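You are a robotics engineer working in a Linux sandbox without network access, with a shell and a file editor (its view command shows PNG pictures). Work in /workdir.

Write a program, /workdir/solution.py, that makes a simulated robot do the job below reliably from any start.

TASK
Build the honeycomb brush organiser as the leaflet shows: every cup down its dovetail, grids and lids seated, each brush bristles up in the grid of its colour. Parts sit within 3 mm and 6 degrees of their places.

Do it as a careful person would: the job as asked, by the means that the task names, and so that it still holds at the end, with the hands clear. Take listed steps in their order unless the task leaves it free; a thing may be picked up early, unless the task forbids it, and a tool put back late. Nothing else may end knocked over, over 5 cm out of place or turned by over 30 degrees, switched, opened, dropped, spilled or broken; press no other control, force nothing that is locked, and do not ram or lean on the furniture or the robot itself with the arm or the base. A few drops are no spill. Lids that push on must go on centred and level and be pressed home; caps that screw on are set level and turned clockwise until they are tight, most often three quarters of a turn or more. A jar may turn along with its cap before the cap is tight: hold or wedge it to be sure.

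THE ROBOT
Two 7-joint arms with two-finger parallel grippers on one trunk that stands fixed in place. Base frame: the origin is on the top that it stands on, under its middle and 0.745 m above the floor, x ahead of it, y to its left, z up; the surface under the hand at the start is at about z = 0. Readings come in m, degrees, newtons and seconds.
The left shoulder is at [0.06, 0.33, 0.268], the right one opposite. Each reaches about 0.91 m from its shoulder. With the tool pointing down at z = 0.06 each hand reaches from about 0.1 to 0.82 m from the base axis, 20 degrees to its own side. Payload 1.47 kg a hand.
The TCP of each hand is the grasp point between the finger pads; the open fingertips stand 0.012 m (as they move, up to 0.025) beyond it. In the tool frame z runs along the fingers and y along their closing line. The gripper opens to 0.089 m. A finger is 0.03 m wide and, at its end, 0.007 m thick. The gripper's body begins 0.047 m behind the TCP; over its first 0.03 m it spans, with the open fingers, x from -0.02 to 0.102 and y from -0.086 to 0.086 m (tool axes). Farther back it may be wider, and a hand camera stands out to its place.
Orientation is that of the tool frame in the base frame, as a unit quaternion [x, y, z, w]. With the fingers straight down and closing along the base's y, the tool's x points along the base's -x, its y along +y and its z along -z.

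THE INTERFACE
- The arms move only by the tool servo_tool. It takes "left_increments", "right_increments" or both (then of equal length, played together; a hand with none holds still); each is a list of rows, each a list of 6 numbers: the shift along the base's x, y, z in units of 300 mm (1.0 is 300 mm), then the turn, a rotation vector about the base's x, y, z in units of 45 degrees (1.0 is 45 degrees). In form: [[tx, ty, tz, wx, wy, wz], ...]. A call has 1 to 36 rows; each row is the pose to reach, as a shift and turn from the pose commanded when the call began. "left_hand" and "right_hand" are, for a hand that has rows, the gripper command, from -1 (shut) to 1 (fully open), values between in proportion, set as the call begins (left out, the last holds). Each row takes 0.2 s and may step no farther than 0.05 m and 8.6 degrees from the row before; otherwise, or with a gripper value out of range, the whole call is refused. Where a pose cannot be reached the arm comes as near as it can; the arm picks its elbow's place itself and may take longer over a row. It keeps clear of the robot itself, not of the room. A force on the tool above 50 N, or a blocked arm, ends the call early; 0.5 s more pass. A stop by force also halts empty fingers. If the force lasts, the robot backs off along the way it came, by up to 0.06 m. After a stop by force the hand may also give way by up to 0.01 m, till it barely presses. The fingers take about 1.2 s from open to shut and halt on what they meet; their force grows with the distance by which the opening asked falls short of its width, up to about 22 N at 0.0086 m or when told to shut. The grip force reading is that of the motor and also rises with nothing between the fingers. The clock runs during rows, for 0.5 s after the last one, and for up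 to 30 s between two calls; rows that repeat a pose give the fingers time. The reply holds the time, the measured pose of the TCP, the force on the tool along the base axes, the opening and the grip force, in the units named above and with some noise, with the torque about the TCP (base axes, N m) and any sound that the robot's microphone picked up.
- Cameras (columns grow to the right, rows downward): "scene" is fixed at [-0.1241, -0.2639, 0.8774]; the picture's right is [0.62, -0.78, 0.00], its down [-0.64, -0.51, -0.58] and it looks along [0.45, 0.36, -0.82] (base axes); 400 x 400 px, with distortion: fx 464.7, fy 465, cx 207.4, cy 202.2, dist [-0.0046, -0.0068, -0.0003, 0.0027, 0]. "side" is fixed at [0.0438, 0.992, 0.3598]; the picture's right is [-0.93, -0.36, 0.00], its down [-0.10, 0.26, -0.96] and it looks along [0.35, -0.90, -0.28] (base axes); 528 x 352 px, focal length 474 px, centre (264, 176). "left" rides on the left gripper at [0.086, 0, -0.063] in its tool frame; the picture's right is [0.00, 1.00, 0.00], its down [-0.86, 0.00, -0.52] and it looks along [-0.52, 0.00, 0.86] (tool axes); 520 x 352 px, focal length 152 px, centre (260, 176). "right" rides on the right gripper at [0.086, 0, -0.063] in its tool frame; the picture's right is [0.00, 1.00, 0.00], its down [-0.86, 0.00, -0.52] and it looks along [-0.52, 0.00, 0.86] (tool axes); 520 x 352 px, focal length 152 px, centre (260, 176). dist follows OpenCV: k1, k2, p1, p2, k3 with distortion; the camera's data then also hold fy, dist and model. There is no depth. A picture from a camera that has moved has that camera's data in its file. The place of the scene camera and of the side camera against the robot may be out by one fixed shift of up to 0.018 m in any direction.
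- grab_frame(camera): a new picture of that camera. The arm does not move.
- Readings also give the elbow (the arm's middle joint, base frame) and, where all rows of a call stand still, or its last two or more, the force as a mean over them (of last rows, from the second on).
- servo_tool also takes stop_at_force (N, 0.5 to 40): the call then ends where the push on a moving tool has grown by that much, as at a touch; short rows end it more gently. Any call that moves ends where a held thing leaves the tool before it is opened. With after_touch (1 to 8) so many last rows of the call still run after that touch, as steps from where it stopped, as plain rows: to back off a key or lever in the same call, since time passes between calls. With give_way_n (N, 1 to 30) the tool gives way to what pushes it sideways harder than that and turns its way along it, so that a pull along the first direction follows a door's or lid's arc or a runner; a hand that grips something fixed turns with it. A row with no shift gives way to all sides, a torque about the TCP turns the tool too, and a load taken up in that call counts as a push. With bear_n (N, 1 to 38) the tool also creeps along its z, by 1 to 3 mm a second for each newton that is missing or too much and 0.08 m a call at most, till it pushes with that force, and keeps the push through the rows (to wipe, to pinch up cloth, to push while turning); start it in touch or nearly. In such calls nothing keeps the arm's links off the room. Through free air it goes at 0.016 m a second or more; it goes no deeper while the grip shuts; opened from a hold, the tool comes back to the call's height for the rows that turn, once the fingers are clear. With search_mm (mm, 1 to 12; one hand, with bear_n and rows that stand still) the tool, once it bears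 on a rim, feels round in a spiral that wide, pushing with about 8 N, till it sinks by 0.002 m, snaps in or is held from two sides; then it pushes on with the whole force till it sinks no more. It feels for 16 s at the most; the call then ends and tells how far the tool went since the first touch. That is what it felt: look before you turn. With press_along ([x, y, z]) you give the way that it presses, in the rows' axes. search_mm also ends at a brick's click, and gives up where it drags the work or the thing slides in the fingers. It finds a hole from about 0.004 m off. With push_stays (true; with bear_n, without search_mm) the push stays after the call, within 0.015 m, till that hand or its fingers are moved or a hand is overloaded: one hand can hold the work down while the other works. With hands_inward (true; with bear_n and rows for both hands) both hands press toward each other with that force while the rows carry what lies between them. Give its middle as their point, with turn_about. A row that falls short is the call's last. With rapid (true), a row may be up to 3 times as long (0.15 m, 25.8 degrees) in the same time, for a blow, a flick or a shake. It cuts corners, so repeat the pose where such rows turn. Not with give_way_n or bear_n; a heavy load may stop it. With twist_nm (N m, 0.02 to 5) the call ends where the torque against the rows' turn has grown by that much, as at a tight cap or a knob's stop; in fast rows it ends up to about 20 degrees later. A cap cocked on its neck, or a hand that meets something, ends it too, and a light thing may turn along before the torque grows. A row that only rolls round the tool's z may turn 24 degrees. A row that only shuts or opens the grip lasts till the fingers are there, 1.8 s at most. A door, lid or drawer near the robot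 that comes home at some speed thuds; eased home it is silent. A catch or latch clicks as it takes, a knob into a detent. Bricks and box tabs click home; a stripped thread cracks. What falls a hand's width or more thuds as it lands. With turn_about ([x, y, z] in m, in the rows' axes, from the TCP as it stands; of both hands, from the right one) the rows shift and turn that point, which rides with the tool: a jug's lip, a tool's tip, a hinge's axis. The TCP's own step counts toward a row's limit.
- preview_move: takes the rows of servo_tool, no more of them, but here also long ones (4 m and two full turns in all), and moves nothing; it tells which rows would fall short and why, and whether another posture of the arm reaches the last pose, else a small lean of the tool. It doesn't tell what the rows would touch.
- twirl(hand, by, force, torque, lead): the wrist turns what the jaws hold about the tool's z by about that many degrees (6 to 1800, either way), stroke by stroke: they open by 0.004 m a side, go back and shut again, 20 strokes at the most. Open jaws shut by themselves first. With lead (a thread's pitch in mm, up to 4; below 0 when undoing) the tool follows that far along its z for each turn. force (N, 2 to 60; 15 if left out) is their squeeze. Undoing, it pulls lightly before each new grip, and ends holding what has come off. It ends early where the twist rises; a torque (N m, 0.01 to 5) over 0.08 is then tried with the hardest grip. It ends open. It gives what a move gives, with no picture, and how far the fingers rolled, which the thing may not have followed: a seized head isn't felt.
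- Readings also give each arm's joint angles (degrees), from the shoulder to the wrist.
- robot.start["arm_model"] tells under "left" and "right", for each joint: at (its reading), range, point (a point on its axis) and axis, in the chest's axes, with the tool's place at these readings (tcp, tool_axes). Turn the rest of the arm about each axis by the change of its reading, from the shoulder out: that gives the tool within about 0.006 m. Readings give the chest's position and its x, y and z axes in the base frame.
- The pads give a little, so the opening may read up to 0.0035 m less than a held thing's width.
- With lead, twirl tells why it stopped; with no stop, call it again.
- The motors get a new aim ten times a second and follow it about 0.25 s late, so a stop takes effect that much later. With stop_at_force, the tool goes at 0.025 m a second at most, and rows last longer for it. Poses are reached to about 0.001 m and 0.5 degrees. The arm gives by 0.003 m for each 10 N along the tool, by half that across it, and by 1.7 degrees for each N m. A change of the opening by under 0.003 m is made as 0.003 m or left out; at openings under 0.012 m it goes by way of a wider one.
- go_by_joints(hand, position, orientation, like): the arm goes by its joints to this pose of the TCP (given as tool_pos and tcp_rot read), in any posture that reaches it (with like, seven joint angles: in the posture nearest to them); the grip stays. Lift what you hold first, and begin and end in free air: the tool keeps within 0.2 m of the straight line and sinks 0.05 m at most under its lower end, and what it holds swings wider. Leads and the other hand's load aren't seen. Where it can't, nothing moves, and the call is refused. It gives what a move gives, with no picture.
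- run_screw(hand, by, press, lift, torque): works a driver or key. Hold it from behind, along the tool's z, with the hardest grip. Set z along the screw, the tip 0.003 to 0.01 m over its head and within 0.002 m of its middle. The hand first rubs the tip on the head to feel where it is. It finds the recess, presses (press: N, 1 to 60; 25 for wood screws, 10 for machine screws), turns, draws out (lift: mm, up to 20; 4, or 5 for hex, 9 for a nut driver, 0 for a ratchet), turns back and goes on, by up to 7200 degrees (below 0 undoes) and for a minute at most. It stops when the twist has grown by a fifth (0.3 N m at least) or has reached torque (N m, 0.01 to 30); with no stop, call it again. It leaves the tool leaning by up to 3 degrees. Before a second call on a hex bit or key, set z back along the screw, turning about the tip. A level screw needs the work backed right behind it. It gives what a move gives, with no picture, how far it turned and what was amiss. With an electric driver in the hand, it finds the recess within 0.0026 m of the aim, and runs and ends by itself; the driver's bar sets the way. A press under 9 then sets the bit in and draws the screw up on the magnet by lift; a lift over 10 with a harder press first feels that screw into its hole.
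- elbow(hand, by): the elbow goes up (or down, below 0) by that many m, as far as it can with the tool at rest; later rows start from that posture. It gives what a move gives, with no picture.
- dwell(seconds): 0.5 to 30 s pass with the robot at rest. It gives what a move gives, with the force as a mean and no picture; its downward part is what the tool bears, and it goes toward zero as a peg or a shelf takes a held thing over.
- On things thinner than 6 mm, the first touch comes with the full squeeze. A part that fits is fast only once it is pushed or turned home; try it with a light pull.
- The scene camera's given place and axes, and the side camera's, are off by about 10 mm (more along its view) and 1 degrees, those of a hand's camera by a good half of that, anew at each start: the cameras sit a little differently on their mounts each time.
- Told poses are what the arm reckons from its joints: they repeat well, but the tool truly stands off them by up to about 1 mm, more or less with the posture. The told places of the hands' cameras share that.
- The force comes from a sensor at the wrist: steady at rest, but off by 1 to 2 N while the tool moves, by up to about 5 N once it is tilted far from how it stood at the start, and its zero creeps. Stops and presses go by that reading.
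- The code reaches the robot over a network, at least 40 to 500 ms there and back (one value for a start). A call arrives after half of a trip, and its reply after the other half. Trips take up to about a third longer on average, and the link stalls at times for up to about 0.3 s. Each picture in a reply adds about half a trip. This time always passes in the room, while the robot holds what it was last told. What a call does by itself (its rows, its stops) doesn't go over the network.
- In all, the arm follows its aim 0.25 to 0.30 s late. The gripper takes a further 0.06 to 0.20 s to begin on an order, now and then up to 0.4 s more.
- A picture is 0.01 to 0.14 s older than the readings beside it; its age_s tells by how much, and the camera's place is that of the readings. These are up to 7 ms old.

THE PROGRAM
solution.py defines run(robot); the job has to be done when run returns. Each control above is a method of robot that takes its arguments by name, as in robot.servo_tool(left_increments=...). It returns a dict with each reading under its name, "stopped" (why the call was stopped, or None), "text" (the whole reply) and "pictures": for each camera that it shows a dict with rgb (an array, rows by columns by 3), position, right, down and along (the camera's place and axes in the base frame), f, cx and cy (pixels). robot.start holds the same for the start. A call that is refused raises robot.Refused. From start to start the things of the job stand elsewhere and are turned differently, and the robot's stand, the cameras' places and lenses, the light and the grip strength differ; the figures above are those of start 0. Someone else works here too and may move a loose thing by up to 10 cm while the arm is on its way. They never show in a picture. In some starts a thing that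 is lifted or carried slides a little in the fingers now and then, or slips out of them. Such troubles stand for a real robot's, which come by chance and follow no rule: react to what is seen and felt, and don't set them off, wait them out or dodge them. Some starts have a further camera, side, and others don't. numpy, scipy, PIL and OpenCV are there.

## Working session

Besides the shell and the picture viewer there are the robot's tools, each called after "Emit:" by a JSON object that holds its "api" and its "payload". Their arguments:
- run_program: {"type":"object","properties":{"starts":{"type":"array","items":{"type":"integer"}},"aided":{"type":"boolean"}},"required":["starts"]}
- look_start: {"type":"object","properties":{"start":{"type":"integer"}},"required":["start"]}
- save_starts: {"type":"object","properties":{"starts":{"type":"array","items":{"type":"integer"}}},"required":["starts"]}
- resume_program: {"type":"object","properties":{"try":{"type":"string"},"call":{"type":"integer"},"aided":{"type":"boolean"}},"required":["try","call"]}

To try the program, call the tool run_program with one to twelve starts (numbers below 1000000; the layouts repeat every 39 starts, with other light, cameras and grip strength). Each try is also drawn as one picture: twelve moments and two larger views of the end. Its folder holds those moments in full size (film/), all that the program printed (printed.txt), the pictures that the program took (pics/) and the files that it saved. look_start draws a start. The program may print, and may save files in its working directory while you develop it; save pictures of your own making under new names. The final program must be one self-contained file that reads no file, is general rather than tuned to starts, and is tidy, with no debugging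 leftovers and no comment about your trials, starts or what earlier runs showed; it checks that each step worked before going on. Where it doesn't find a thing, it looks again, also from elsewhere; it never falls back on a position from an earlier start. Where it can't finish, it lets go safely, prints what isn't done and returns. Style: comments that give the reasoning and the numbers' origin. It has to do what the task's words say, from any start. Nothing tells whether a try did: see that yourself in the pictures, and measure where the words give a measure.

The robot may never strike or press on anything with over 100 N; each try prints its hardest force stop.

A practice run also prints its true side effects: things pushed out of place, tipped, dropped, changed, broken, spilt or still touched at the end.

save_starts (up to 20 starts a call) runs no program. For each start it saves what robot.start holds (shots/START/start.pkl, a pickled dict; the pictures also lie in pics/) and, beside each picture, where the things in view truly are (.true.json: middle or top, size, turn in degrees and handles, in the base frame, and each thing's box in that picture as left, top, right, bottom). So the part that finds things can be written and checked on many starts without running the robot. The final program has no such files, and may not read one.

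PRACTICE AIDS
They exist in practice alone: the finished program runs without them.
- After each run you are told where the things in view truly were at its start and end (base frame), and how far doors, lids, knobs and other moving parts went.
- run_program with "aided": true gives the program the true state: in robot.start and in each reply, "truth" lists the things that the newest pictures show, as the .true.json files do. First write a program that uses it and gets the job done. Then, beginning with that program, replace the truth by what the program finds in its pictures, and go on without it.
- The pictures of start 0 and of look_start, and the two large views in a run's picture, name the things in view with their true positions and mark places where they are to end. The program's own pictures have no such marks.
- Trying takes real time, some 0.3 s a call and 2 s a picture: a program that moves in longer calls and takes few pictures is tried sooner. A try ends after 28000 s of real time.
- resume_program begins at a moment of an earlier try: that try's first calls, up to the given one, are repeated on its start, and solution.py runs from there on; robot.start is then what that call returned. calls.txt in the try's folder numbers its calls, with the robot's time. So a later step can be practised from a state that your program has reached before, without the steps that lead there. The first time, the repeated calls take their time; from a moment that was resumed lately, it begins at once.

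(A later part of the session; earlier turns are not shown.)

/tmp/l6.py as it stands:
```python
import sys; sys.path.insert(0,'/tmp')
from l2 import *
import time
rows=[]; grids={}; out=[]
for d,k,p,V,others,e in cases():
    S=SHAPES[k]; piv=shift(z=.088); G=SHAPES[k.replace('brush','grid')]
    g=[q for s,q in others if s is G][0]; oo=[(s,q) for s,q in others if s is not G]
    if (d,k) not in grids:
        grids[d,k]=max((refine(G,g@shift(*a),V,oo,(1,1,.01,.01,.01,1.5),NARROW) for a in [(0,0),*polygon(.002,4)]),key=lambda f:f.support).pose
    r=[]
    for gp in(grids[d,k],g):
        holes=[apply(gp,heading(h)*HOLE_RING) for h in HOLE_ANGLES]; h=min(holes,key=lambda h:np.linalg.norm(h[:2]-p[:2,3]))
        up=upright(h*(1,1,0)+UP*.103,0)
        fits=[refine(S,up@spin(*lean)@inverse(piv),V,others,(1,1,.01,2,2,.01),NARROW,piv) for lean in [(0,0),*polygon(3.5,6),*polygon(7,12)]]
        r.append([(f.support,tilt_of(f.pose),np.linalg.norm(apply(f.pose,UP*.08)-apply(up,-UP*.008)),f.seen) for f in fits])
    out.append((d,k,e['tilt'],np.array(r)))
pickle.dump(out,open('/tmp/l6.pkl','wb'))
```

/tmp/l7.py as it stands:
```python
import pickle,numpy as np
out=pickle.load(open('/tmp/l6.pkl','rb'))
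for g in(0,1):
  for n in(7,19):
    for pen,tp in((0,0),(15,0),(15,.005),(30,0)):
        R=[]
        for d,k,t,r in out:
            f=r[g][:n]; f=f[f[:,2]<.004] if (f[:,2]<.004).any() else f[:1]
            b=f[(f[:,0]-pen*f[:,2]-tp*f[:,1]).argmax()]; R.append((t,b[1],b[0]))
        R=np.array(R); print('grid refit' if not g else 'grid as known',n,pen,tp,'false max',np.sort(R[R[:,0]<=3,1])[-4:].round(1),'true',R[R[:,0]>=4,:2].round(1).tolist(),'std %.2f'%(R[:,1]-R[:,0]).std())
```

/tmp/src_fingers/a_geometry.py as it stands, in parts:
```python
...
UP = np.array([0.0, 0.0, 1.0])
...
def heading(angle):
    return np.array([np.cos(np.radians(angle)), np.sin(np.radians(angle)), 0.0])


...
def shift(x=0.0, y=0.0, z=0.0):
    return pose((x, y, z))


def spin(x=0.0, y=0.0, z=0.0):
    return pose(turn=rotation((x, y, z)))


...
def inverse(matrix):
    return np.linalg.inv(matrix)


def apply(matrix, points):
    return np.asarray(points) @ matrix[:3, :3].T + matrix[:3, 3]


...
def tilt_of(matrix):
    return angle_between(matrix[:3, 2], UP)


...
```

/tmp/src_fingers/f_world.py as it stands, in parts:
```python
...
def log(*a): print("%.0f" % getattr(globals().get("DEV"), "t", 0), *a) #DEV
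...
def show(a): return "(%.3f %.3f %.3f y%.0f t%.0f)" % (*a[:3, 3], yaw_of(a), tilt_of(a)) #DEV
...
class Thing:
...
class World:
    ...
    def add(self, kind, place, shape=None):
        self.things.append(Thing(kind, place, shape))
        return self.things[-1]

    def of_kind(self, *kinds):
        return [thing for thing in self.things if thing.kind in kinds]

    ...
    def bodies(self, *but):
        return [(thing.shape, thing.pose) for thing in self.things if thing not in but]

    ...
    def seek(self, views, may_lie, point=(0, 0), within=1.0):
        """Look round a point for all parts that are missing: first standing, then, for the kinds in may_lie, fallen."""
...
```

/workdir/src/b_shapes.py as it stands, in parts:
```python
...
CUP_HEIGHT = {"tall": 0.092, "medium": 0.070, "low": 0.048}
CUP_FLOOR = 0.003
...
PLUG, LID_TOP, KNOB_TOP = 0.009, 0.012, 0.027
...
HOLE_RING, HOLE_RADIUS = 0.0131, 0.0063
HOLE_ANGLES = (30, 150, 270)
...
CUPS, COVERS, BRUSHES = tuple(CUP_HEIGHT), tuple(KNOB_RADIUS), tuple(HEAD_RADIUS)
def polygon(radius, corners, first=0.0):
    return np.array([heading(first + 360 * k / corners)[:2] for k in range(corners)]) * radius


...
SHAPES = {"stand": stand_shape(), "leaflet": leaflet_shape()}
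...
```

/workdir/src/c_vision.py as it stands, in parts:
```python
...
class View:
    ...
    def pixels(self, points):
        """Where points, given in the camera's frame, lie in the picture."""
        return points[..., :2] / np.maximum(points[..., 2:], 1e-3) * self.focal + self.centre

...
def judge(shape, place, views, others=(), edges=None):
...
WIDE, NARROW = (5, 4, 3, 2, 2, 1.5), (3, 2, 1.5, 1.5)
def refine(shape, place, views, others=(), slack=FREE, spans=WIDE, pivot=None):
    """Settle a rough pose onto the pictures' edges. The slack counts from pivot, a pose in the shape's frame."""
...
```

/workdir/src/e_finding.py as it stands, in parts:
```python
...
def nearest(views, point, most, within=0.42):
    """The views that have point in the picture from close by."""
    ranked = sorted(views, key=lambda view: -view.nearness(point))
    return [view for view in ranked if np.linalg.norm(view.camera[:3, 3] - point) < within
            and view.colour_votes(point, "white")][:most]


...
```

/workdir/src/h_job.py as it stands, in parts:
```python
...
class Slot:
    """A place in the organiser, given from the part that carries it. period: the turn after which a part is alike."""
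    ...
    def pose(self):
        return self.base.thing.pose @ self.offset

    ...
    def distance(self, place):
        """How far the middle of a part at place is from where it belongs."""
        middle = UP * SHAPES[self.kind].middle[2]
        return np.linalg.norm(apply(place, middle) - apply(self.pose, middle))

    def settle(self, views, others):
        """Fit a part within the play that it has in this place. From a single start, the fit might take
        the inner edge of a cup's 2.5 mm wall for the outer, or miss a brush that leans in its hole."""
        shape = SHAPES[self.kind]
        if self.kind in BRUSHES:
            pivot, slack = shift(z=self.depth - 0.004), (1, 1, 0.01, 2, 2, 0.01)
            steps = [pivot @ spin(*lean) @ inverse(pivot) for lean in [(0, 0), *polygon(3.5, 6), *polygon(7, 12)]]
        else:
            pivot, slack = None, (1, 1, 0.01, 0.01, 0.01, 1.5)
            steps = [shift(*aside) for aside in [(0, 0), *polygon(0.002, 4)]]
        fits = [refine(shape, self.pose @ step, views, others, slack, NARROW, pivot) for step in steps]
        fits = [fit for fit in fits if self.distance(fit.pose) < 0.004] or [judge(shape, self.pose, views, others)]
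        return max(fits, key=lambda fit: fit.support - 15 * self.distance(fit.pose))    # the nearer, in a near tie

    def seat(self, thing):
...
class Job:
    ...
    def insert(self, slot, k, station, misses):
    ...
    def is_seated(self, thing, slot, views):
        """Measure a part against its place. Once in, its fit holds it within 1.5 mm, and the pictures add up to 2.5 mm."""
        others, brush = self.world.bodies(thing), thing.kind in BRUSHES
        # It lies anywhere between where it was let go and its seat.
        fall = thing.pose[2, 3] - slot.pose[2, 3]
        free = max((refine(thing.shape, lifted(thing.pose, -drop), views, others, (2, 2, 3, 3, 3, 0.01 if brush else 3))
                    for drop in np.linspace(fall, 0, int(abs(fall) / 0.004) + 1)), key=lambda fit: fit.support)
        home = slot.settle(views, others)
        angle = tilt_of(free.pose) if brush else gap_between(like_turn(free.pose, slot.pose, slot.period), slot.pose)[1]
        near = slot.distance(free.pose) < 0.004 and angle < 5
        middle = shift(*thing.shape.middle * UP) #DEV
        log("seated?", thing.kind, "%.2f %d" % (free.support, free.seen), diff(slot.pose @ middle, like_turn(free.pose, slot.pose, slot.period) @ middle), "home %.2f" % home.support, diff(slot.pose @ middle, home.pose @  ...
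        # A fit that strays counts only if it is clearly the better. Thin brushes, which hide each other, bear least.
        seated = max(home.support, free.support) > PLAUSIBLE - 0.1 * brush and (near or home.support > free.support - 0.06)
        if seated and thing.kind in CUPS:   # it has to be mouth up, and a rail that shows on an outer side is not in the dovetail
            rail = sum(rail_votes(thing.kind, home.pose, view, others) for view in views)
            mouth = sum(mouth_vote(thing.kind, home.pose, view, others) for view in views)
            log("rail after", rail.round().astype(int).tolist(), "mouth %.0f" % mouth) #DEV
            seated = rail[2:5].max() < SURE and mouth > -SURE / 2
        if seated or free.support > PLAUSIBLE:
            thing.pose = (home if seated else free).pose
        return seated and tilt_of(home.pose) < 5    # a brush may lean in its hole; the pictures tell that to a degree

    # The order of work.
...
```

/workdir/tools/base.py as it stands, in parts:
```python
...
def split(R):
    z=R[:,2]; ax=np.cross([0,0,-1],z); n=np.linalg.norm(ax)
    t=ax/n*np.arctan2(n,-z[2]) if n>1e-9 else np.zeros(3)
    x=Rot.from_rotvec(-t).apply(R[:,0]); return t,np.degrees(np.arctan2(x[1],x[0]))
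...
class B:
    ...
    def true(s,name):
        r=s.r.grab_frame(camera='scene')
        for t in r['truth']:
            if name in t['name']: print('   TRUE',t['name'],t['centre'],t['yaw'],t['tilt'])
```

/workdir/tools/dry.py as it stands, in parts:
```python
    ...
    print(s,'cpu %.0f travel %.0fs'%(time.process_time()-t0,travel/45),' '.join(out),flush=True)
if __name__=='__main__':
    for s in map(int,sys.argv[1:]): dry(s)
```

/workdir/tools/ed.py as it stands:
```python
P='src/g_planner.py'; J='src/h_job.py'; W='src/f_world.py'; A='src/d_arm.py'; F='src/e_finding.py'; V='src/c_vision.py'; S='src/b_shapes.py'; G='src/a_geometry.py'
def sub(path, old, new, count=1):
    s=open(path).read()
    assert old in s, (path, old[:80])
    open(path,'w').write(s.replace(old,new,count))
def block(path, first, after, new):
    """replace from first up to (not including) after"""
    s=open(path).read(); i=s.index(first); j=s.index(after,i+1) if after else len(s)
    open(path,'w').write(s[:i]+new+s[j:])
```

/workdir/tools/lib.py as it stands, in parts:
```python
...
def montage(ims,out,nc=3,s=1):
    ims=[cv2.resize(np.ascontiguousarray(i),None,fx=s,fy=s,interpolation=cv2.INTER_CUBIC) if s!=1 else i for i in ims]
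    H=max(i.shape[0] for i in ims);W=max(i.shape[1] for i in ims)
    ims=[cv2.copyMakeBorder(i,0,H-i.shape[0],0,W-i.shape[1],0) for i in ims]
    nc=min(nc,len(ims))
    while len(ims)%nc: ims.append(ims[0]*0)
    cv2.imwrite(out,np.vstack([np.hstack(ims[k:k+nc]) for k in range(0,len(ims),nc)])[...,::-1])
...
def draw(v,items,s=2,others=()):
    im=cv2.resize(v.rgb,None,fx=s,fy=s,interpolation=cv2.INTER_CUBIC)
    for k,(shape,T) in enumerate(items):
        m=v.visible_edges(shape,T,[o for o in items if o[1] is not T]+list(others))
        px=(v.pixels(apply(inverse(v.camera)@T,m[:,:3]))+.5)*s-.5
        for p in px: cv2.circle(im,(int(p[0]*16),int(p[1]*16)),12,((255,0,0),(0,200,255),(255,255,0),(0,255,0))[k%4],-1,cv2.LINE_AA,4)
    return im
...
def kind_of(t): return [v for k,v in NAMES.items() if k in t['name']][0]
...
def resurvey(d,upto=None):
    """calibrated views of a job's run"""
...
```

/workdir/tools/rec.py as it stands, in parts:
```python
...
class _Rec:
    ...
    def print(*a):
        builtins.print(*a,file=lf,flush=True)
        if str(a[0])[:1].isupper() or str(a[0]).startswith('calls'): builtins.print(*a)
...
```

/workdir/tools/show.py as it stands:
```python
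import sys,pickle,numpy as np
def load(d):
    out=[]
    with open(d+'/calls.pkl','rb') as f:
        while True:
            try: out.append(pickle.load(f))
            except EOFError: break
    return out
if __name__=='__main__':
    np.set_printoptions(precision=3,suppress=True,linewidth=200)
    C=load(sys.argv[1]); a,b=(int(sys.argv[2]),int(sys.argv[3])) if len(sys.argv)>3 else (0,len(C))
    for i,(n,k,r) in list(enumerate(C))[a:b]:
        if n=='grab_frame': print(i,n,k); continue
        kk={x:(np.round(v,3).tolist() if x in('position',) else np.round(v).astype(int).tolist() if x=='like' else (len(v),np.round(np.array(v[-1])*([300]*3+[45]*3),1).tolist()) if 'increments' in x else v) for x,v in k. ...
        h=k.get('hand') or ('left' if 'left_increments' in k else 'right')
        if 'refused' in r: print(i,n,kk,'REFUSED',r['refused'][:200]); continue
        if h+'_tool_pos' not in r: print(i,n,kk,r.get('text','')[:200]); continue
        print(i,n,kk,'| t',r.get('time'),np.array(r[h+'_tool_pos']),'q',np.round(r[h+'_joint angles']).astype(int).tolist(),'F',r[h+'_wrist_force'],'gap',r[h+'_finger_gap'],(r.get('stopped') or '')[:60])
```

```bash
cd /workdir && df -h . | tail -1; for d in runs/0[23]*; do [ -f $d/calls.pkl ] && echo -n "$(basename $d)$(grep -c TRUE $d/log.txt | sed 's/^0$//; s/^[0-9].*/*/') "; done; echo; ls /tmp/leancache | tr '\n' ' '; cat /tmp/l1.py | cut -c1-220
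```

```text
/dev/vda        252G   16G   66G  20% /
020_start0 020_start11 020_start2 020_start4 020_start5 020_start9 021_start11 021_start14 021_start22 021_start25 021_start36 021_start4 021_start5 021_start9 022_start16 022_start21 022_start22 022_start25 022_start32 022_start33 022_start4 022_start9 023_start25 023_start32 023_start34 023_start4 024_start10 024_start13 024_start17 024_start8 025_start15 025_start18 025_start19 025_start20 027_start23 027_start24 027_start26 027_start27 027_start28 027_start29 027_start30 027_start31 027_start35 027_start37 027_start38 028_start26 028_start27 029_start104 029_start43 029_start48 029_start49 029_start50 029_start53 029_start56 029_start61 029_start64 029_start65 030_start100 030_start103 030_start143 030_start41 030_start55 030_start59 030_start62 030_start71 030_start77 030_start82 030_start87 030_start89 031_start110 031_start121 031_start126 031_start128 031_start139 031_start142 031_start182 031_start80 031_start94 031_start98 033_start100896 033_start17627 033_start35069 033_start362148 033_start477127 033_start516377 033_start628570 033_start642588 033_start76313 033_start777032 035_start477127* 035_start48* 035_start65* 035_start76313* 
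020_start0.pkl 020_start2.pkl 020_start4.pkl 020_start9.pkl 021_start11.pkl 021_start14.pkl 021_start22.pkl 021_start36.pkl 021_start4.pkl 021_start5.pkl 022_start16.pkl 022_start21.pkl 022_start22.pkl 022_start32.pkl 022_start33.pkl 022_start9.pkl 023_start25.pkl 023_start32.pkl 023_start34.pkl 023_start4.pkl 024_start10.pkl 024_start13.pkl 024_start17.pkl 024_start8.pkl 035_start477127.pkl 035_start48.pkl 035_start65.pkl 035_start76313.pkl from lib import *
import re
os.makedirs('/tmp/leancache',exist_ok=True)
for d in sorted(glob.glob('runs/02[0-4]_*')+glob.glob('runs/035_*')):
    f=d+('/log.txt' if os.path.exists(d+'/log.txt') else '/printed.txt')
    if not os.path.exists(f) or 'VERDICT' not in open(f).read() or not os.path.exists(d+'/calls.pkl'): continue
    C,A,V,stand=resurvey(d)
    if 'truth' not in C[0][2]: continue
    if 'snap' not in C[V[-1].n][2]: print(d,'no snap'); continue
    vs=V[-7:]; snap=C[vs[-1].n][2]['snap']
    tr={(e['name'],tuple(e['centre'])):e for v in vs for e in C[v.n][2].get('truth',()) if 'brush' in e['name'] and 'grid' not in e['name']}.values()
    rec=dict(d=d,start={k:v for k,v in C[0][2].items() if k!='pictures'},arm=vs[-1].arm.name,err=vs[-1].arm.camera_error,h=vs[-1].arm.height_error,
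             pics=[C[v.n][2]['pictures'][v.arm.name] for v in vs if v.arm is vs[-1].arm],gap=.0157,things=snap['things'],truth=list(tr))
    rec['start']['pictures']={c:{'position':C[0][2]['pictures'][c]['position']} for c in('left','right')}
    pickle.dump(rec,open('/tmp/leancache/%s.pkl'%d[5:],'wb'))
    for e0 in tr:
        if e0['tilt']>=4 and abs(e0['centre'][2]-.096)<.004:
            last=None; t=0; H=[]
            for i,(n,k,r) in enumerate(C):
                t=r.get('time',t)
                for e in r.get('truth',()):
                    if e['name']==e0['name'] and np.linalg.norm(np.array(e['centre'])[:2]-e0['centre'][:2])<.008 and e['centre'][2]<.2:
                        s=(e['tilt'],round(e['centre'][2],2))
                        if s!=last: H.append('%d t%d z%.3f g%.4f'%(t,e['tilt'],e['centre'][2],min(r.get('left_finger_gap',1),r.get('right_finger_gap',1))))
                        last=s
            print(d,e0['name'],H)
    del C,Vgrep: runs/020_start0/log.txt: No such file or directory
grep: runs/020_start11/log.txt: No such file or directory
grep: runs/020_start2/log.txt: No such file or directory
grep: runs/020_start4/log.txt: No such file or directory
grep: runs/020_start5/log.txt: No such file or directory
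grep: runs/020_start9/log.txt: No such file or directory
grep: runs/021_start11/log.txt: No such file or directory
grep: runs/021_start14/log.txt: No such file or directory
grep: runs/021_start22/log.txt: No such file or directory
grep: runs/021_start25/log.txt: No such file or directory
grep: runs/021_start36/log.txt: No such file or directory
grep: runs/021_start4/log.txt: No such file or directory
grep: runs/021_start5/log.txt: No such file or directory
grep: runs/021_start9/log.txt: No such file or directory
grep: runs/022_start16/log.txt: No such file or directory
grep: runs/022_start21/log.txt: No such file or directory
grep: runs/022_start22/log.txt: No such file or directory
grep: runs/022_start25/log.txt: No such file or directory
grep: runs/022_start32/log.txt: No such file or directory
grep: runs/022_start33/log.txt: No such file or directory
grep: runs/022_start4/log.txt: No such file or directory
grep: runs/022_start9/log.txt: No such file or directory
grep: runs/023_start25/log.txt: No such file or directory
grep: runs/023_start32/log.txt: No such file or directory
grep: runs/023_start34/log.txt: No such file or directory
grep: runs/023_start4/log.txt: No such file or directory
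grep: runs/024_start10/log.txt: No such file or directory
grep: runs/024_start13/log.txt: No such file or directory
grep: runs/024_start17/log.txt: No such file or directory
grep: runs/024_start8/log.txt: No such file or directory
grep: runs/025_start15/log.txt: No such file or directory
grep: runs/025_start18/log.txt: No such file or directory
grep: runs/025_start19/log.txt: No such file or directory
grep: runs/025_start20/log.txt: No such file or directory
```

```bash
cd /workdir && cat > /tmp/m1.py <<'EOF'
from lib import *
import time
out=[]
for d in sorted(glob.glob('runs/02[1-4]_*')+glob.glob('runs/035_*')):
    f=d+('/log.txt' if os.path.exists(d+'/log.txt') else '/printed.txt')
    if not os.path.exists(f) or 'VERDICT' not in open(f).read() or not os.path.exists(d+'/calls.pkl'): continue
    C,A,V,stand=resurvey(d)
    if 'truth' not in C[0][2] or 'snap' not in C[V[-1].n][2]: continue
    for v0,v in zip(V,V[1:]):
        s0,s=C[v0.n][2].get('snap'),C[v.n][2].get('snap')
        if not(s0 and s and s0['held'] in BRUSHES and not s['held']): continue
        k=s0['held']; grids=[p for kk,p,b in s['things'] if kk==k.replace('brush','grid') and b]
        if not grids: continue
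        c=[p for kk,p,b in s['things'] if kk==k and not b and np.linalg.norm((p-grids[0])[:2,3])<.03 and p[2,3]<.03]
        if not c: continue
        p=c[0]; tr=[e for e in C[v.n][2].get('truth',()) if 'grid' not in e['name'] and np.linalg.norm(apply(p,(0,0,.08))-e['centre'])<.007]
        if not tr: continue
        base=Slot('g',None,None,120); base.thing=Thing(k.replace('brush','grid'),grids[0])
        slots=[Slot(k,base,pose(heading(h)*HOLE_RING+UP*(CUP_FLOOR+PLUG-CUP_HEIGHT['tall'])),15) for h in HOLE_ANGLES]
        sl=min(slots,key=lambda s:s.distance(p)); others=[(SHAPES[kk],pp) for kk,pp,b in s['things'] if pp is not p]
        pivot=shift(z=sl.depth-.004); t0=time.time()
        fits=[refine(SHAPES[k],sl.pose@pivot@spin(*lean)@inverse(pivot),[v],others,(1,1,.01,2,2,.01),NARROW,pivot) for lean in [(0,0),*polygon(3.5,6),*polygon(7,12)]]
        out.append((d,k,tr[0]['tilt'],np.array([(f.support,tilt_of(f.pose),sl.distance(f.pose),f.seen) for f in fits])))
    print(d,len(out),flush=True); del C,V
pickle.dump(out,open('/tmp/m1.pkl','wb'))
EOF
timeout 560 ./py /tmp/m1.py | tail -3
cat > /tmp/m2.py <<'EOF'
import pickle,numpy as np
out=pickle.load(open('/tmp/m1.pkl','rb'))
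for pen,tp in((15,0),(15,.005),(15,.01),(15,.015),(15,.02)):
    R=[]
    for d,k,t,f in out:
        f=f[f[:,2]<.004] if (f[:,2]<.004).any() else f[:1]
        b=f[(f[:,0]-pen*f[:,2]-tp*f[:,1]).argmax()]; R.append((t,b[1],b[0]))
    R=np.array(R); lo=R[R[:,0]<=3]; print(pen,tp,len(lo),'false>=5:',(lo[:,1]>=5).sum(),'>=4:',(lo[:,1]>=4).sum(),np.sort(lo[:,1])[-5:].round(1),'true',R[R[:,0]>=4,:2].round(1).tolist(),'std %.2f'%(R[:,1]-R[:,0]).std(),'minsup',np.sort(R[:,2])[:4].round(2))
EOF
./py /tmp/m2.py
```

```text
runs/035_start48 130
runs/035_start65 136
runs/035_start76313 141
15 0 138 false>=5: 11 >=4: 16 [6.6 6.7 7.1 7.2 7.9] true [[6.0, 7.3], [5.0, 2.8], [6.0, 7.4]] std 1.79 minsup [0.51 0.52 0.54 0.55]
15 0.005 138 false>=5: 7 >=4: 13 [6.4 6.5 6.6 7.1 7.2] true [[6.0, 7.3], [5.0, 2.8], [6.0, 7.4]] std 1.71 minsup [0.51 0.52 0.54 0.55]
15 0.01 138 false>=5: 4 >=4: 12 [4.7 5.2 6.4 6.5 7.2] true [[6.0, 4.1], [5.0, 2.8], [6.0, 4.5]] std 1.65 minsup [0.48 0.49 0.51 0.52]
15 0.015 138 false>=5: 2 >=4: 9 [4.4 4.4 4.7 5.2 6.4] true [[6.0, 3.6], [5.0, 2.8], [6.0, 4.5]] std 1.46 minsup [0.46 0.48 0.51 0.52]
15 0.02 138 false>=5: 0 >=4: 6 [4.1 4.2 4.4 4.4 4.7] true [[6.0, 3.6], [5.0, 2.8], [6.0, 4.5]] std 1.27 minsup [0.46 0.48 0.51 0.52]
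```

```bash
cd /workdir && ./py - <<'EOF'
from ed import *
sub(J, '''        return max(fits, key=lambda fit: fit.support - 15 * self.distance(fit.pose))    # the nearer, in a near tie
''', '''        # In a near tie, the nearer and the more upright wins.
        return max(fits, key=lambda fit: fit.support - 15 * self.distance(fit.pose) - 0.005 * tilt_of(fit.pose))
''')
sub(J, '''        return seated and tilt_of(home.pose) < 5    # a brush may lean in its hole; the pictures tell that to a degree
''', '''        # A brush may lean in its hole. Of the 6 degrees allowed, several pictures may miss one, a single picture three.
        return seated and tilt_of(home.pose) < (5 if len(views) > 1 else 3)
''')
EOF
cat > /tmp/m3.py <<'EOF'
import pickle,numpy as np
out=pickle.load(open('/tmp/m1.pkl','rb'))
R=[]
for d,k,t,f in out:
    f0=f[0]; f=f[f[:,2]<.004] if (f[:,2]<.004).any() else f[:1]
    b=f[(f[:,0]-15*f[:,2]-.005*f[:,1]).argmax()]; R.append((t,b[1],b[0],f0[1]))
R=np.array(R); print((R[:,1]>=3).mean(), np.bincount(R[:,0].astype(int)), 'accepted: read',np.percentile(R[R[:,1]<3,1],[50,90]), 'true',np.bincount(R[R[:,1]<3,0].astype(int)))
EOF
./py /tmp/m3.py; sed -n '/^def brush_shape/,/^def /p' src/b_shapes.py; grep -n "domes" src/*.py; diff <(cat src_bak_034/b_shapes.py) src/b_shapes.py
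```

```text
0.36879432624113473 [113  12  11   2   0   1   2] accepted: read [1.09296622 2.79116116] true [72 10  6  0  0  1]
def brush_shape(kind):
    """A handle with a tapered end, a copper ferrule and an egg-shaped head."""
    shape, head = Shape(), HEAD_RADIUS[kind]
    profile = [(0.0027, 0.002), (HANDLE, 0.023), (HANDLE, FERRULE[0]), (HANDLE, FERRULE[1]),
               (head, 0.146), (0.9 * head, 0.153)]
    for ((r0, z0), (r1, z1)), count in zip(zip(profile, profile[1:]), (3, 12, 4, 2, 1)):
        shape.rods.append((r0, z0, r1, z1, count, 1.0))
        shape.solid(polygon(min(r0, r1) * 0.98, 6), z0, z1)
        shape.wall(polygon(max(r0, r1), 8), z0, z1, 0.005)
    for z in FERRULE:
        shape.circle(HANDLE, z, 10, 0.7)
    shape.domes.append((np.array([head + 0.0005, head + 0.0005, 0.010]), 0.151, 9))
    shape.wall(polygon(0.6 * head, 6), BRUSH_LENGTH - 0.001, BRUSH_LENGTH)
    shape.paint["copper"] = np.outer((0.115, 0.12, 0.125), UP)     # from above, the head hides the rest
    shape.paint[COLOUR[kind]] = np.outer((0.07, 0.08, 0.09, 0.1), UP)
    return shape.done()


def leaflet_shape():
src/b_shapes.py:51:    domes:  the same for the upper halves of ellipsoids
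src/b_shapes.py:58:        self.marks, self.rods, self.domes, self.solids, self.skin, self.paint = [], [], [], [], [], {}
src/b_shapes.py:102:        """The marks, with those of the rods' and domes' outlines as seen from eye."""
src/b_shapes.py:112:        for radii, z, count in self.domes:      # scaled to a ball, a dome has a great circle for its outline
src/b_shapes.py:242:    shape.domes.append((np.array([head + 0.0005, head + 0.0005, 0.010]), 0.151, 9))
50a51
>     domes:  the same for the upper halves of ellipsoids
57c58
<         self.marks, self.rods, self.solids, self.skin, self.paint = [], [], [], [], {}
---
>         self.marks, self.rods, self.domes, self.solids, self.skin, self.paint = [], [], [], [], [], {}
101c102
<         """The marks, with those of the rods' outlines as seen from eye."""
---
>         """The marks, with those of the rods' and domes' outlines as seen from eye."""
110a112,116
>         for radii, z, count in self.domes:      # scaled to a ball, a dome has a great circle for its outline
>             aside = heading(bearing(eye) + 90)
>             over, angles = np.cross(unit((eye - UP * z) / radii), aside), np.linspace(0, np.pi, count)[:, None]
>             points, along = ((np.cos(a) * aside + np.sin(a) * over) * radii for a in (angles, angles + np.pi / 2))
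>             found.append(np.column_stack([points + UP * z, along / np.linalg.norm(along, axis=1)[:, None], np.ones(count)]))
235a242
>     shape.domes.append((np.array([head + 0.0005, head + 0.0005, 0.010]), 0.151, 9))
```

```bash
cd /workdir && sed -e 's/(1,1,.01,2,2,.01)/(1,1,.01,1,1,.01)/; s#/tmp/m1.pkl#/tmp/m1b.pkl#' /tmp/m1.py > /tmp/m1b.py && sed -e 's/others,(1,1,.01,2,2,.01)/others,(1,1,.01,1,1,.01)/; s#/tmp/l6.pkl#/tmp/l6b.pkl#' /tmp/l6.py > /tmp/l6b.py && (timeout 570 ./py /tmp/m1b.py | tail -1 & timeout 570 ./py /tmp/l6b.py; wait)
sed 's#/tmp/m1.pkl#/tmp/m1b.pkl#' /tmp/m2.py | ./py - ; sed 's#/tmp/m1.pkl#/tmp/m1b.pkl#' /tmp/m3.py | ./py -; sed 's#/tmp/l6.pkl#/tmp/l6b.pkl#' /tmp/l7.py | ./py - | tail -4 | cut -c1-250
```

```text
runs/035_start76313 141
15 0 138 false>=5: 9 >=4: 9 [6.7 6.8 6.8 7.  7. ] true [[6.0, 7.1], [5.0, 3.8], [6.0, 7.1]] std 1.90 minsup [0.5  0.51 0.52 0.54]
15 0.005 138 false>=5: 7 >=4: 7 [6.7 6.8 6.8 7.  7. ] true [[6.0, 3.8], [5.0, 3.8], [6.0, 7.1]] std 1.96 minsup [0.48 0.51 0.51 0.54]
15 0.01 138 false>=5: 4 >=4: 4 [4.  6.6 6.6 7.  7. ] true [[6.0, 3.8], [5.0, 3.8], [6.0, 3.7]] std 1.85 minsup [0.46 0.48 0.5  0.51]
15 0.015 138 false>=5: 1 >=4: 1 [3.8 3.8 3.8 4.  6.6] true [[6.0, 3.8], [5.0, 3.8], [6.0, 3.7]] std 1.63 minsup [0.46 0.48 0.5  0.5 ]
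15 0.02 138 false>=5: 0 >=4: 0 [3.7 3.8 3.8 3.8 3.9] true [[6.0, 3.8], [5.0, 3.8], [6.0, 3.7]] std 1.44 minsup [0.46 0.48 0.5  0.5 ]
0.5177304964539007 [113  12  11   2   0   1   2] accepted: read [0.33529258 0.6674577 ] true [53  9  6]
grid as known 19 0 0 false max [3.6 3.7 3.7 3.7] true [[5.0, 6.7], [4.0, 3.3], [5.0, 4.2], [6.0, 6.2], [5.0, 6.8], [8.0, 6.6], [6.0, 7.2], [6.0, 7.3]] std 0.95
grid as known 19 15 0 false max [3.6 3.7 3.7 3.7] true [[5.0, 6.7], [4.0, 3.3], [5.0, 4.2], [6.0, 6.2], [5.0, 6.0], [8.0, 6.6], [6.0, 7.2], [6.0, 7.3]] std 0.90
grid as known 19 15 0.005 false max [3.5 3.6 3.7 3.7] true [[5.0, 6.7], [4.0, 3.3], [5.0, 4.2], [6.0, 3.9], [5.0, 6.0], [8.0, 6.6], [6.0, 7.2], [6.0, 7.3]] std 0.79
grid as known 19 30 0 false max [3.6 3.7 3.7 3.7] true [[5.0, 6.7], [4.0, 3.3], [5.0, 4.2], [6.0, 6.2], [5.0, 6.0], [8.0, 6.6], [6.0, 7.2], [6.0, 7.6]] std 0.89
```

```bash
cd /workdir && cat > /tmp/r1.py <<'EOF'
from lib import *
import re,time
def log(*a): pass
for d in sys.argv[1:]:
    L=open(d+'/log.txt').read().split('\n')
    w=[l for l in L if ' world ' in l]; tw=float(w[0].split()[0]); first_pick=[float(l.split()[0]) for l in L if ' PICK ' in l][0]
    C,A,V,stand=resurvey(d); vs=[v for v in V if v.t<=tw]
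    snap=[C[v.n][2]['snap'] for v in V if v.t>first_pick][0]
    W=World(lambda:None)
    for k,p,b in snap['things']:
        if k not in BRUSHES:
            th=W.add(k,p)
            if k=='stand': W.stand=th
    W.wall=.744; t0=time.time()
    W.seek(vs,())
    old=[(k,p) for k,p,b in snap['things'] if k in BRUSHES]; o=[]
    for th in W.of_kind(*BRUSHES):
        k,p=min(old,key=lambda e:np.linalg.norm((e[1]-th.pose)[:2,3]))
        f=judge(th.shape,th.pose,nearest(vs,th.middle,6),W.bodies(th))
        o.append('%s%s %.1f t%.0f s%.2f'%(th.kind[0],'' if k==th.kind else '!='+k[0],1000*np.linalg.norm(apply(p,UP*.08)-apply(th.pose,UP*.08)),tilt_of(th.pose),f.support))
    print(d[5:],'old first',w[0].split('missing')[-1],'new',len(o),' | '.join(o),'%.0fs'%(time.time()-t0),flush=True)
    del C,V,vs
EOF
(timeout 575 ./py /tmp/r1.py runs/035_* runs/031_* > /tmp/r1a.txt 2>&1 & timeout 575 ./py /tmp/r1.py runs/033_* > /tmp/r1b.txt 2>&1; wait); cut -c1-230 /tmp/r1a.txt /tmp/r1b.txt
```

```text
035_start477127 old first  ['purple brush'] new 6 b 2.5 t1 s0.56 | b 0.1 t0 s0.59 | p 0.3 t1 s0.55 | p 1.3 t0 s0.59 | p 1.9 t1 s0.58 | b 2.9 t1 s0.54 6s
035_start48 old first  ['purple brush'] new 6 b 1.1 t1 s0.71 | b 0.9 t0 s0.71 | b 2.3 t0 s0.67 | p 1.6 t0 s0.66 | p 1.2 t0 s0.71 | p 0.8 t1 s0.69 4s
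035_start65 old first  [] new 6 b 3.0 t0 s0.58 | b 1.0 t1 s0.58 | b 1.2 t0 s0.51 | p 1.6 t1 s0.57 | p 4.2 t0 s0.53 | p 1.9 t0 s0.58 5s
035_start76313 old first  ['purple brush'] new 6 b 3.8 t1 s0.60 | b 4.6 t0 s0.58 | b 42.4 t0 s0.55 | p!=b 1.1 t0 s0.62 | p 1.3 t1 s0.59 | p 1.4 t1 s0.53 5s
031_start110 old first  [] new 6 b 0.3 t1 s0.62 | b 0.1 t1 s0.56 | p 1.1 t1 s0.53 | p 2.4 t1 s0.54 | p 8.6 t2 s0.52 | b 0.5 t1 s0.51 5s
031_start121 old first  ['black brush'] new 6 b 3.2 t1 s0.58 | b 1.1 t1 s0.58 | b 3.5 t0 s0.57 | p 2.1 t0 s0.62 | p 3.3 t1 s0.63 | p 0.6 t1 s0.65 5s
031_start126 old first  ['black brush'] new 5 b 1.3 t1 s0.69 | b 1.8 t0 s0.66 | p 0.6 t1 s0.63 | p 1.6 t0 s0.66 | p 1.7 t0 s0.69 4s
031_start128 old first  [] new 6 b 1.5 t1 s0.67 | b 2.0 t0 s0.63 | b 1.5 t0 s0.66 | p 1.5 t1 s0.69 | p 1.1 t0 s0.72 | p 0.4 t1 s0.74 4s
031_start139 old first  [] new 5 b 0.6 t1 s0.66 | b 1.1 t1 s0.63 | b 14.7 t2 s0.50 | p 1.5 t1 s0.59 | p 2.1 t0 s0.66 4s
031_start142 old first  [] new 6 b 2.0 t0 s0.70 | b 0.7 t0 s0.66 | b 0.4 t1 s0.69 | p 1.3 t0 s0.72 | p 0.9 t0 s0.73 | p 2.4 t1 s0.69 3s
031_start182 old first  [] new 6 b 1.3 t1 s0.68 | b 0.2 t0 s0.68 | b 2.0 t0 s0.61 | p 1.8 t0 s0.67 | p 2.5 t0 s0.64 | p 0.3 t1 s0.68 4s
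031_start80 old first  [] new 6 b 2.5 t0 s0.69 | b 1.0 t0 s0.64 | b 1.1 t0 s0.62 | p 2.1 t0 s0.65 | p 1.3 t0 s0.66 | p 1.4 t0 s0.66 4s
031_start94 old first  [] new 6 b 2.0 t1 s0.57 | b 2.1 t1 s0.52 | b 1.9 t1 s0.51 | p 1.1 t1 s0.63 | p 2.5 t0 s0.59 | p 1.6 t0 s0.62 4s
031_start98 old first  [] new 6 b 0.7 t1 s0.64 | b 2.5 t0 s0.64 | b 1.2 t1 s0.60 | p 3.8 t0 s0.66 | p 0.9 t1 s0.71 | p 0.9 t1 s0.64 4s
033_start100896 old first  [] new 6 b 2.3 t0 s0.59 | b 1.2 t1 s0.68 | b 2.7 t0 s0.64 | p 2.8 t1 s0.71 | p 2.8 t1 s0.69 | p 1.6 t0 s0.55 4s
033_start17627 old first  [] new 6 b 1.7 t1 s0.52 | b 2.8 t1 s0.56 | p 1.3 t0 s0.63 | p 0.1 t1 s0.55 | p 1.4 t0 s0.56 | b 2.3 t2 s0.49 5s
033_start35069 old first  [] new 6 b 2.1 t0 s0.71 | b 0.4 t0 s0.67 | b 1.6 t1 s0.72 | p 0.7 t1 s0.70 | p 1.9 t0 s0.70 | p 2.2 t1 s0.70 3s
033_start362148 old first  [] new 6 b 1.5 t1 s0.56 | b 1.7 t1 s0.54 | b 1.1 t1 s0.57 | p 1.7 t1 s0.63 | p 0.8 t1 s0.60 | p 3.7 t1 s0.56 5s
033_start477127 old first  [] new 6 b 1.0 t0 s0.56 | b 0.6 t1 s0.55 | b!=p 41.9 t1 s0.56 | p 1.1 t0 s0.60 | p 0.7 t0 s0.53 | p 1.0 t1 s0.58 6s
033_start516377 old first  [] new 6 b 2.2 t0 s0.69 | b 2.0 t1 s0.64 | b 1.8 t0 s0.64 | p 1.4 t0 s0.72 | p 1.5 t0 s0.66 | p 1.6 t1 s0.67 4s
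033_start628570 old first  [] new 6 b 1.2 t1 s0.66 | b 3.6 t0 s0.62 | b 0.2 t1 s0.61 | p 2.8 t0 s0.63 | p 1.1 t0 s0.62 | p 1.6 t1 s0.67 5s
033_start642588 old first  [] new 6 b 0.7 t0 s0.61 | b 0.6 t0 s0.59 | b 1.2 t0 s0.59 | p 1.1 t0 s0.64 | p 0.7 t1 s0.64 | p 1.2 t0 s0.58 6s
033_start76313 old first  [] new 6 b 1.8 t1 s0.54 | b 2.1 t1 s0.61 | b 3.7 t1 s0.55 | p 1.0 t1 s0.62 | p 0.9 t0 s0.51 | p 1.2 t1 s0.55 5s
033_start777032 old first  [] new 6 b 1.4 t1 s0.63 | b 1.9 t0 s0.58 | b 0.3 t0 s0.57 | p 1.7 t0 s0.58 | p 1.9 t1 s0.65 | p 1.1 t1 s0.64 5s
```

```bash
cd /workdir && ls shots | tr '\n' ' '; ls runs/031_start139; ls shots/$(ls shots | head -1) shots/$(ls shots | head -1)/pics
```

```text
0 1 10 11 12 13 14 15 16 17 18 19 2 20 21 22 23 24 25 26 27 28 29 3 30 31 32 33 34 35 36 37 38 4 477127 5 6 7 8 9 calls.pkl
calls.txt
film
film.png
log.txt
pics
printed.txt
solution.py
shots/0:
pics
start.pkl

shots/0/pics:
000_left.json
000_left.png
000_left.true.json
000_right.json
000_right.png
000_right.true.json
000_scene.json
000_scene.png
000_scene.true.json
000_side.json
000_side.png
000_side.true.json
```

Emit:
{"api": "save_starts", "payload": {"starts": [110,139,477127,126,76313,65]}}

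```text
shots/110: start.pkl, pics/000_scene.true.json, pics/000_right.true.json, pics/000_left.true.json, pics/000_side.true.json
shots/139: start.pkl, pics/000_scene.true.json, pics/000_right.true.json, pics/000_left.true.json, pics/000_side.true.json
shots/477127: start.pkl, pics/000_scene.true.json, pics/000_right.true.json, pics/000_left.true.json, pics/000_side.true.json
shots/126: start.pkl, pics/000_scene.true.json, pics/000_right.true.json, pics/000_left.true.json, pics/000_side.true.json
shots/76313: start.pkl, pics/000_scene.true.json, pics/000_right.true.json, pics/000_left.true.json, pics/000_side.true.json
shots/65: start.pkl, pics/000_scene.true.json, pics/000_right.true.json, pics/000_left.true.json, pics/000_side.true.json
```

```bash
cd /workdir && cat > /tmp/r2.py <<'EOF'
from lib import *
import re,time
def log(*a): pass
def true_brushes(s):
    T={}
    for f in glob.glob('shots/%s/pics/*.true.json'%s):
        j=json.load(open(f)); j=j if isinstance(j,list) else [v for v in j.values() if isinstance(v,list)][0]
        for t in j:
            if 'brush' in t['name'] and 'grid' not in t['name']: T[t['name'],tuple(t['centre'])]=t
    return [(kind_of(t),np.array(t['centre'])) for t in T.values()]
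if __name__=='__main__':
  for d in sys.argv[1:]:
    L=open(d+'/log.txt').read().split('\n'); T=true_brushes(d.split('start')[1])
    w=[l for l in L if ' world ' in l]; tw=float(w[0].split()[0]); first_pick=[float(l.split()[0]) for l in L if ' PICK ' in l][0]
    C,A,V,stand=resurvey(d); vs=[v for v in V if v.t<=tw]
    snap=[C[v.n][2]['snap'] for v in V if v.t>first_pick][0]
    def rep(items):
        o=[]
        for k,p in items:
            kk,c=min(T,key=lambda e:np.linalg.norm(e[1]-apply(p,UP*.08))); o.append('%s%s %.1f'%(k[0],'' if k==kk else '!='+kk[0],1000*np.linalg.norm((c-apply(p,UP*.08))[:2])))
        return ' | '.join(o)
    W=World(lambda:None)
    for k,p,b in snap['things']:
        if k not in BRUSHES:
            th=W.add(k,p)
            if k=='stand': W.stand=th
    W.wall=.744; W.seek(vs,())
    print(d[5:],len(T),'\n  old',rep([(k,p) for k,p,b in snap['things'] if k in BRUSHES]),'\n  new',rep([(t.kind,t.pose) for t in W.of_kind(*BRUSHES)]),flush=True)
    del C,V,vs
EOF
./py /tmp/r2.py runs/031_start110 runs/031_start139 runs/033_start477127 runs/031_start126 runs/035_start76313 runs/035_start65 runs/033_start76313 runs/035_start477127
```

```text
031_start110 6 
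  old b 0.5 | b 1.8 | p 2.0 | p 0.7 | p 1.5 | b 1.6 
  new b 0.7 | b 1.8 | p 1.7 | p 0.8 | p 7.4 | b 1.6
031_start139 6 
  old b 0.8 | b 0.6 | b 0.7 | p 0.3 | p 0.6 | p 0.8 
  new b 1.0 | b 0.5 | b 15.2 | p 0.4 | p 0.5
033_start477127 6 
  old b 0.1 | b 0.6 | p 0.3 | p 0.5 | p 0.6 | b 12.7 
  new b 0.6 | b 0.4 | b 0.7 | p 0.2 | p 1.2 | p 0.7
031_start126 6 
  old b 0.1 | b 0.3 | p 0.2 | p 0.1 | p 0.5 | b 0.3 
  new b 0.3 | b 0.3 | p 0.3 | p 0.3 | p 0.4
035_start76313 6 
  old b 1.3 | b 0.8 | b!=p 1.1 | p 0.4 | p 0.2 
  new b 1.1 | b 1.2 | b 1.0 | p 1.1 | p 0.4 | p 1.1
035_start65 6 
  old b 1.2 | b 0.5 | b 0.9 | p 1.3 | p 0.1 | p 1.5 
  new b 0.1 | b 0.4 | b 0.9 | p 0.6 | p 0.1 | p 1.1
033_start76313 6 
  old b 0.4 | b 0.8 | b 0.7 | p 0.5 | p 0.2 | p 1.9 
  new b 0.7 | b 1.2 | b 0.7 | p 0.6 | p 0.4 | p 1.4
035_start477127 6 
  old b 0.7 | b 0.9 | b 1.6 | p 0.8 | p 0.7 | p 0.9 
  new b 0.6 | b 0.9 | p 0.6 | p 0.7 | p 1.0 | b 1.5
```

```bash
cd /workdir && cat > /tmp/r3.py <<'EOF'
import sys; sys.path.insert(0,'/tmp')
from lib import *
import lib
from r2 import true_brushes
lib.log=lambda *a:None
for d in sys.argv[1:]:
    L=open(d+'/log.txt').read().split('\n'); T=true_brushes(d.split('start')[1])
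    w=[l for l in L if ' world ' in l]; tw=float(w[0].split()[0]); first_pick=[float(l.split()[0]) for l in L if ' PICK ' in l][0]
    C,A,V,stand=resurvey(d); vs=[v for v in V if v.t<=tw]
    snap=[C[v.n][2]['snap'] for v in V if v.t>first_pick][0]
    W=World(lambda:None)
    for k,p,b in snap['things']:
        if k not in BRUSHES:
            th=W.add(k,p)
            if k=='stand': W.stand=th
    print(d,[(k[0],c[:2].round(3).tolist()) for k,c in T])
    W.wall=.744; lib.DEBUG=True; W.seek(vs,()); print([t.kind[0]+show(t.pose) for t in W.of_kind(*BRUSHES)])
    mid=np.mean([c for k,c in T],0); ims=[]
    for v in nearest(vs,mid,6):
        im=draw(v,[(t.shape,t.pose) for t in W.of_kind(*BRUSHES)],4); px=(v.pixels(apply(inverse(v.camera),mid[None]))[0]*4).astype(int)
        im=cv2.copyMakeBorder(im,250,250,250,250,0); ims.append(im[px[1]:px[1]+500,px[0]:px[0]+500])
    montage(ims,'/tmp/r3_%s.png'%d.split('start')[1])
EOF
./py /tmp/r3.py runs/031_start139 runs/031_start110 | cut -c1-420
```

```text
runs/031_start139 [('b', [0.365, -0.066]), ('b', [0.408, -0.111]), ('b', [0.365, -0.156]), ('p', [0.408, -0.066]), ('p', [0.365, -0.111]), ('p', [0.408, -0.156])]
black brush False 0.59 0.88 246 (0.364 -0.068 0.008 y-7 t1) | 0.59 0.00 181 (0.408 -0.157 0.007 y-0 t0) | 0.58 0.88 247 (0.364 -0.068 0.008 y-25 t1) | 0.55 1.00 217 (0.364 -0.156 0.007 y-15 t1) | 0.52 0.45 244 (0.408 -0.112 0.008 y-4 t0)
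purple brush False 0.62 0.37 178 (0.408 -0.157 0.007 y-3 t0) | 0.58 0.59 188 (0.408 -0.067 0.006 y0 t0) | 0.54 1.00 193 (0.364 -0.112 0.006 y-3 t1) | 0.33 0.16 217 (0.406 -0.077 0.005 y-1 t1)
black brush True 0.59 0.88 246 (0.364 -0.068 0.008 y-7 t1)X | 0.59 0.00 181 (0.408 -0.157 0.007 y-0 t0) | 0.58 0.88 247 (0.364 -0.068 0.008 y-25 t1)X | 0.55 1.00 217 (0.364 -0.156 0.007 y-15 t1)X | 0.52 0.45 244 (0.408 -0.112 0.008 y-4 t0)
purple brush True 0.62 0.37 178 (0.408 -0.157 0.007 y-3 t0) | 0.58 0.59 188 (0.408 -0.067 0.006 y0 t0)X | 0.54 1.00 193 (0.364 -0.112 0.006 y-3 t1)X | 0.33 0.16 217 (0.406 -0.077 0.005 y-1 t1)X
['b(0.364 -0.068 0.008 y-4 t1)', 'b(0.363 -0.156 0.007 y-17 t1)', 'b(0.361 -0.083 0.006 y-7 t2)', 'p(0.364 -0.112 0.006 y-4 t1)', 'p(0.408 -0.067 0.006 y1 t0)']
runs/031_start110 [('b', [0.358, -0.063]), ('b', [0.403, -0.105]), ('b', [0.363, -0.153]), ('p', [0.4, -0.06]), ('p', [0.361, -0.108]), ('p', [0.406, -0.15])]
black brush False 0.59 1.00 104 (0.361 -0.153 0.008 y-10 t1) | 0.53 0.96 243 (0.355 -0.064 0.007 y-2 t1) | 0.47 0.00 223 (0.407 -0.150 0.010 y1 t1) | 0.47 0.76 244 (0.351 -0.070 0.005 y-1 t3) | 0.46 0.18 252 (0.402 -0.096 0.007 y-9 t2)
purple brush False 0.49 0.95 232 (0.358 -0.108 0.007 y0 t1) | 0.49 0.87 215 (0.404 -0.151 0.008 y0 t1) | 0.48 0.67 218 (0.400 -0.050 0.007 y0 t2) | 0.46 0.53 220 (0.397 -0.062 0.007 y-4 t2)
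black brush True 0.59 1.00 104 (0.361 -0.153 0.008 y-10 t1)X | 0.53 0.96 243 (0.355 -0.064 0.007 y-2 t1)X | 0.47 0.00 223 (0.407 -0.150 0.010 y1 t1)X | 0.47 0.76 244 (0.351 -0.070 0.005 y-1 t3)X | 0.46 0.18 252 (0.402 -0.096 0.007 y-9 t2)
purple brush True 0.49 0.95 232 (0.358 -0.108 0.007 y0 t1)X | 0.49 0.87 215 (0.404 -0.151 0.008 y0 t1)X | 0.48 0.67 218 (0.400 -0.050 0.007 y0 t2)X | 0.46 0.53 220 (0.397 -0.062 0.007 y-4 t2)X
['b(0.361 -0.153 0.008 y-12 t1)', 'b(0.355 -0.064 0.007 y-3 t1)', 'p(0.358 -0.109 0.007 y-0 t1)', 'p(0.404 -0.151 0.008 y1 t1)', 'p(0.400 -0.050 0.007 y0 t2)', 'b(0.400 -0.104 0.009 y-10 t1)']
```

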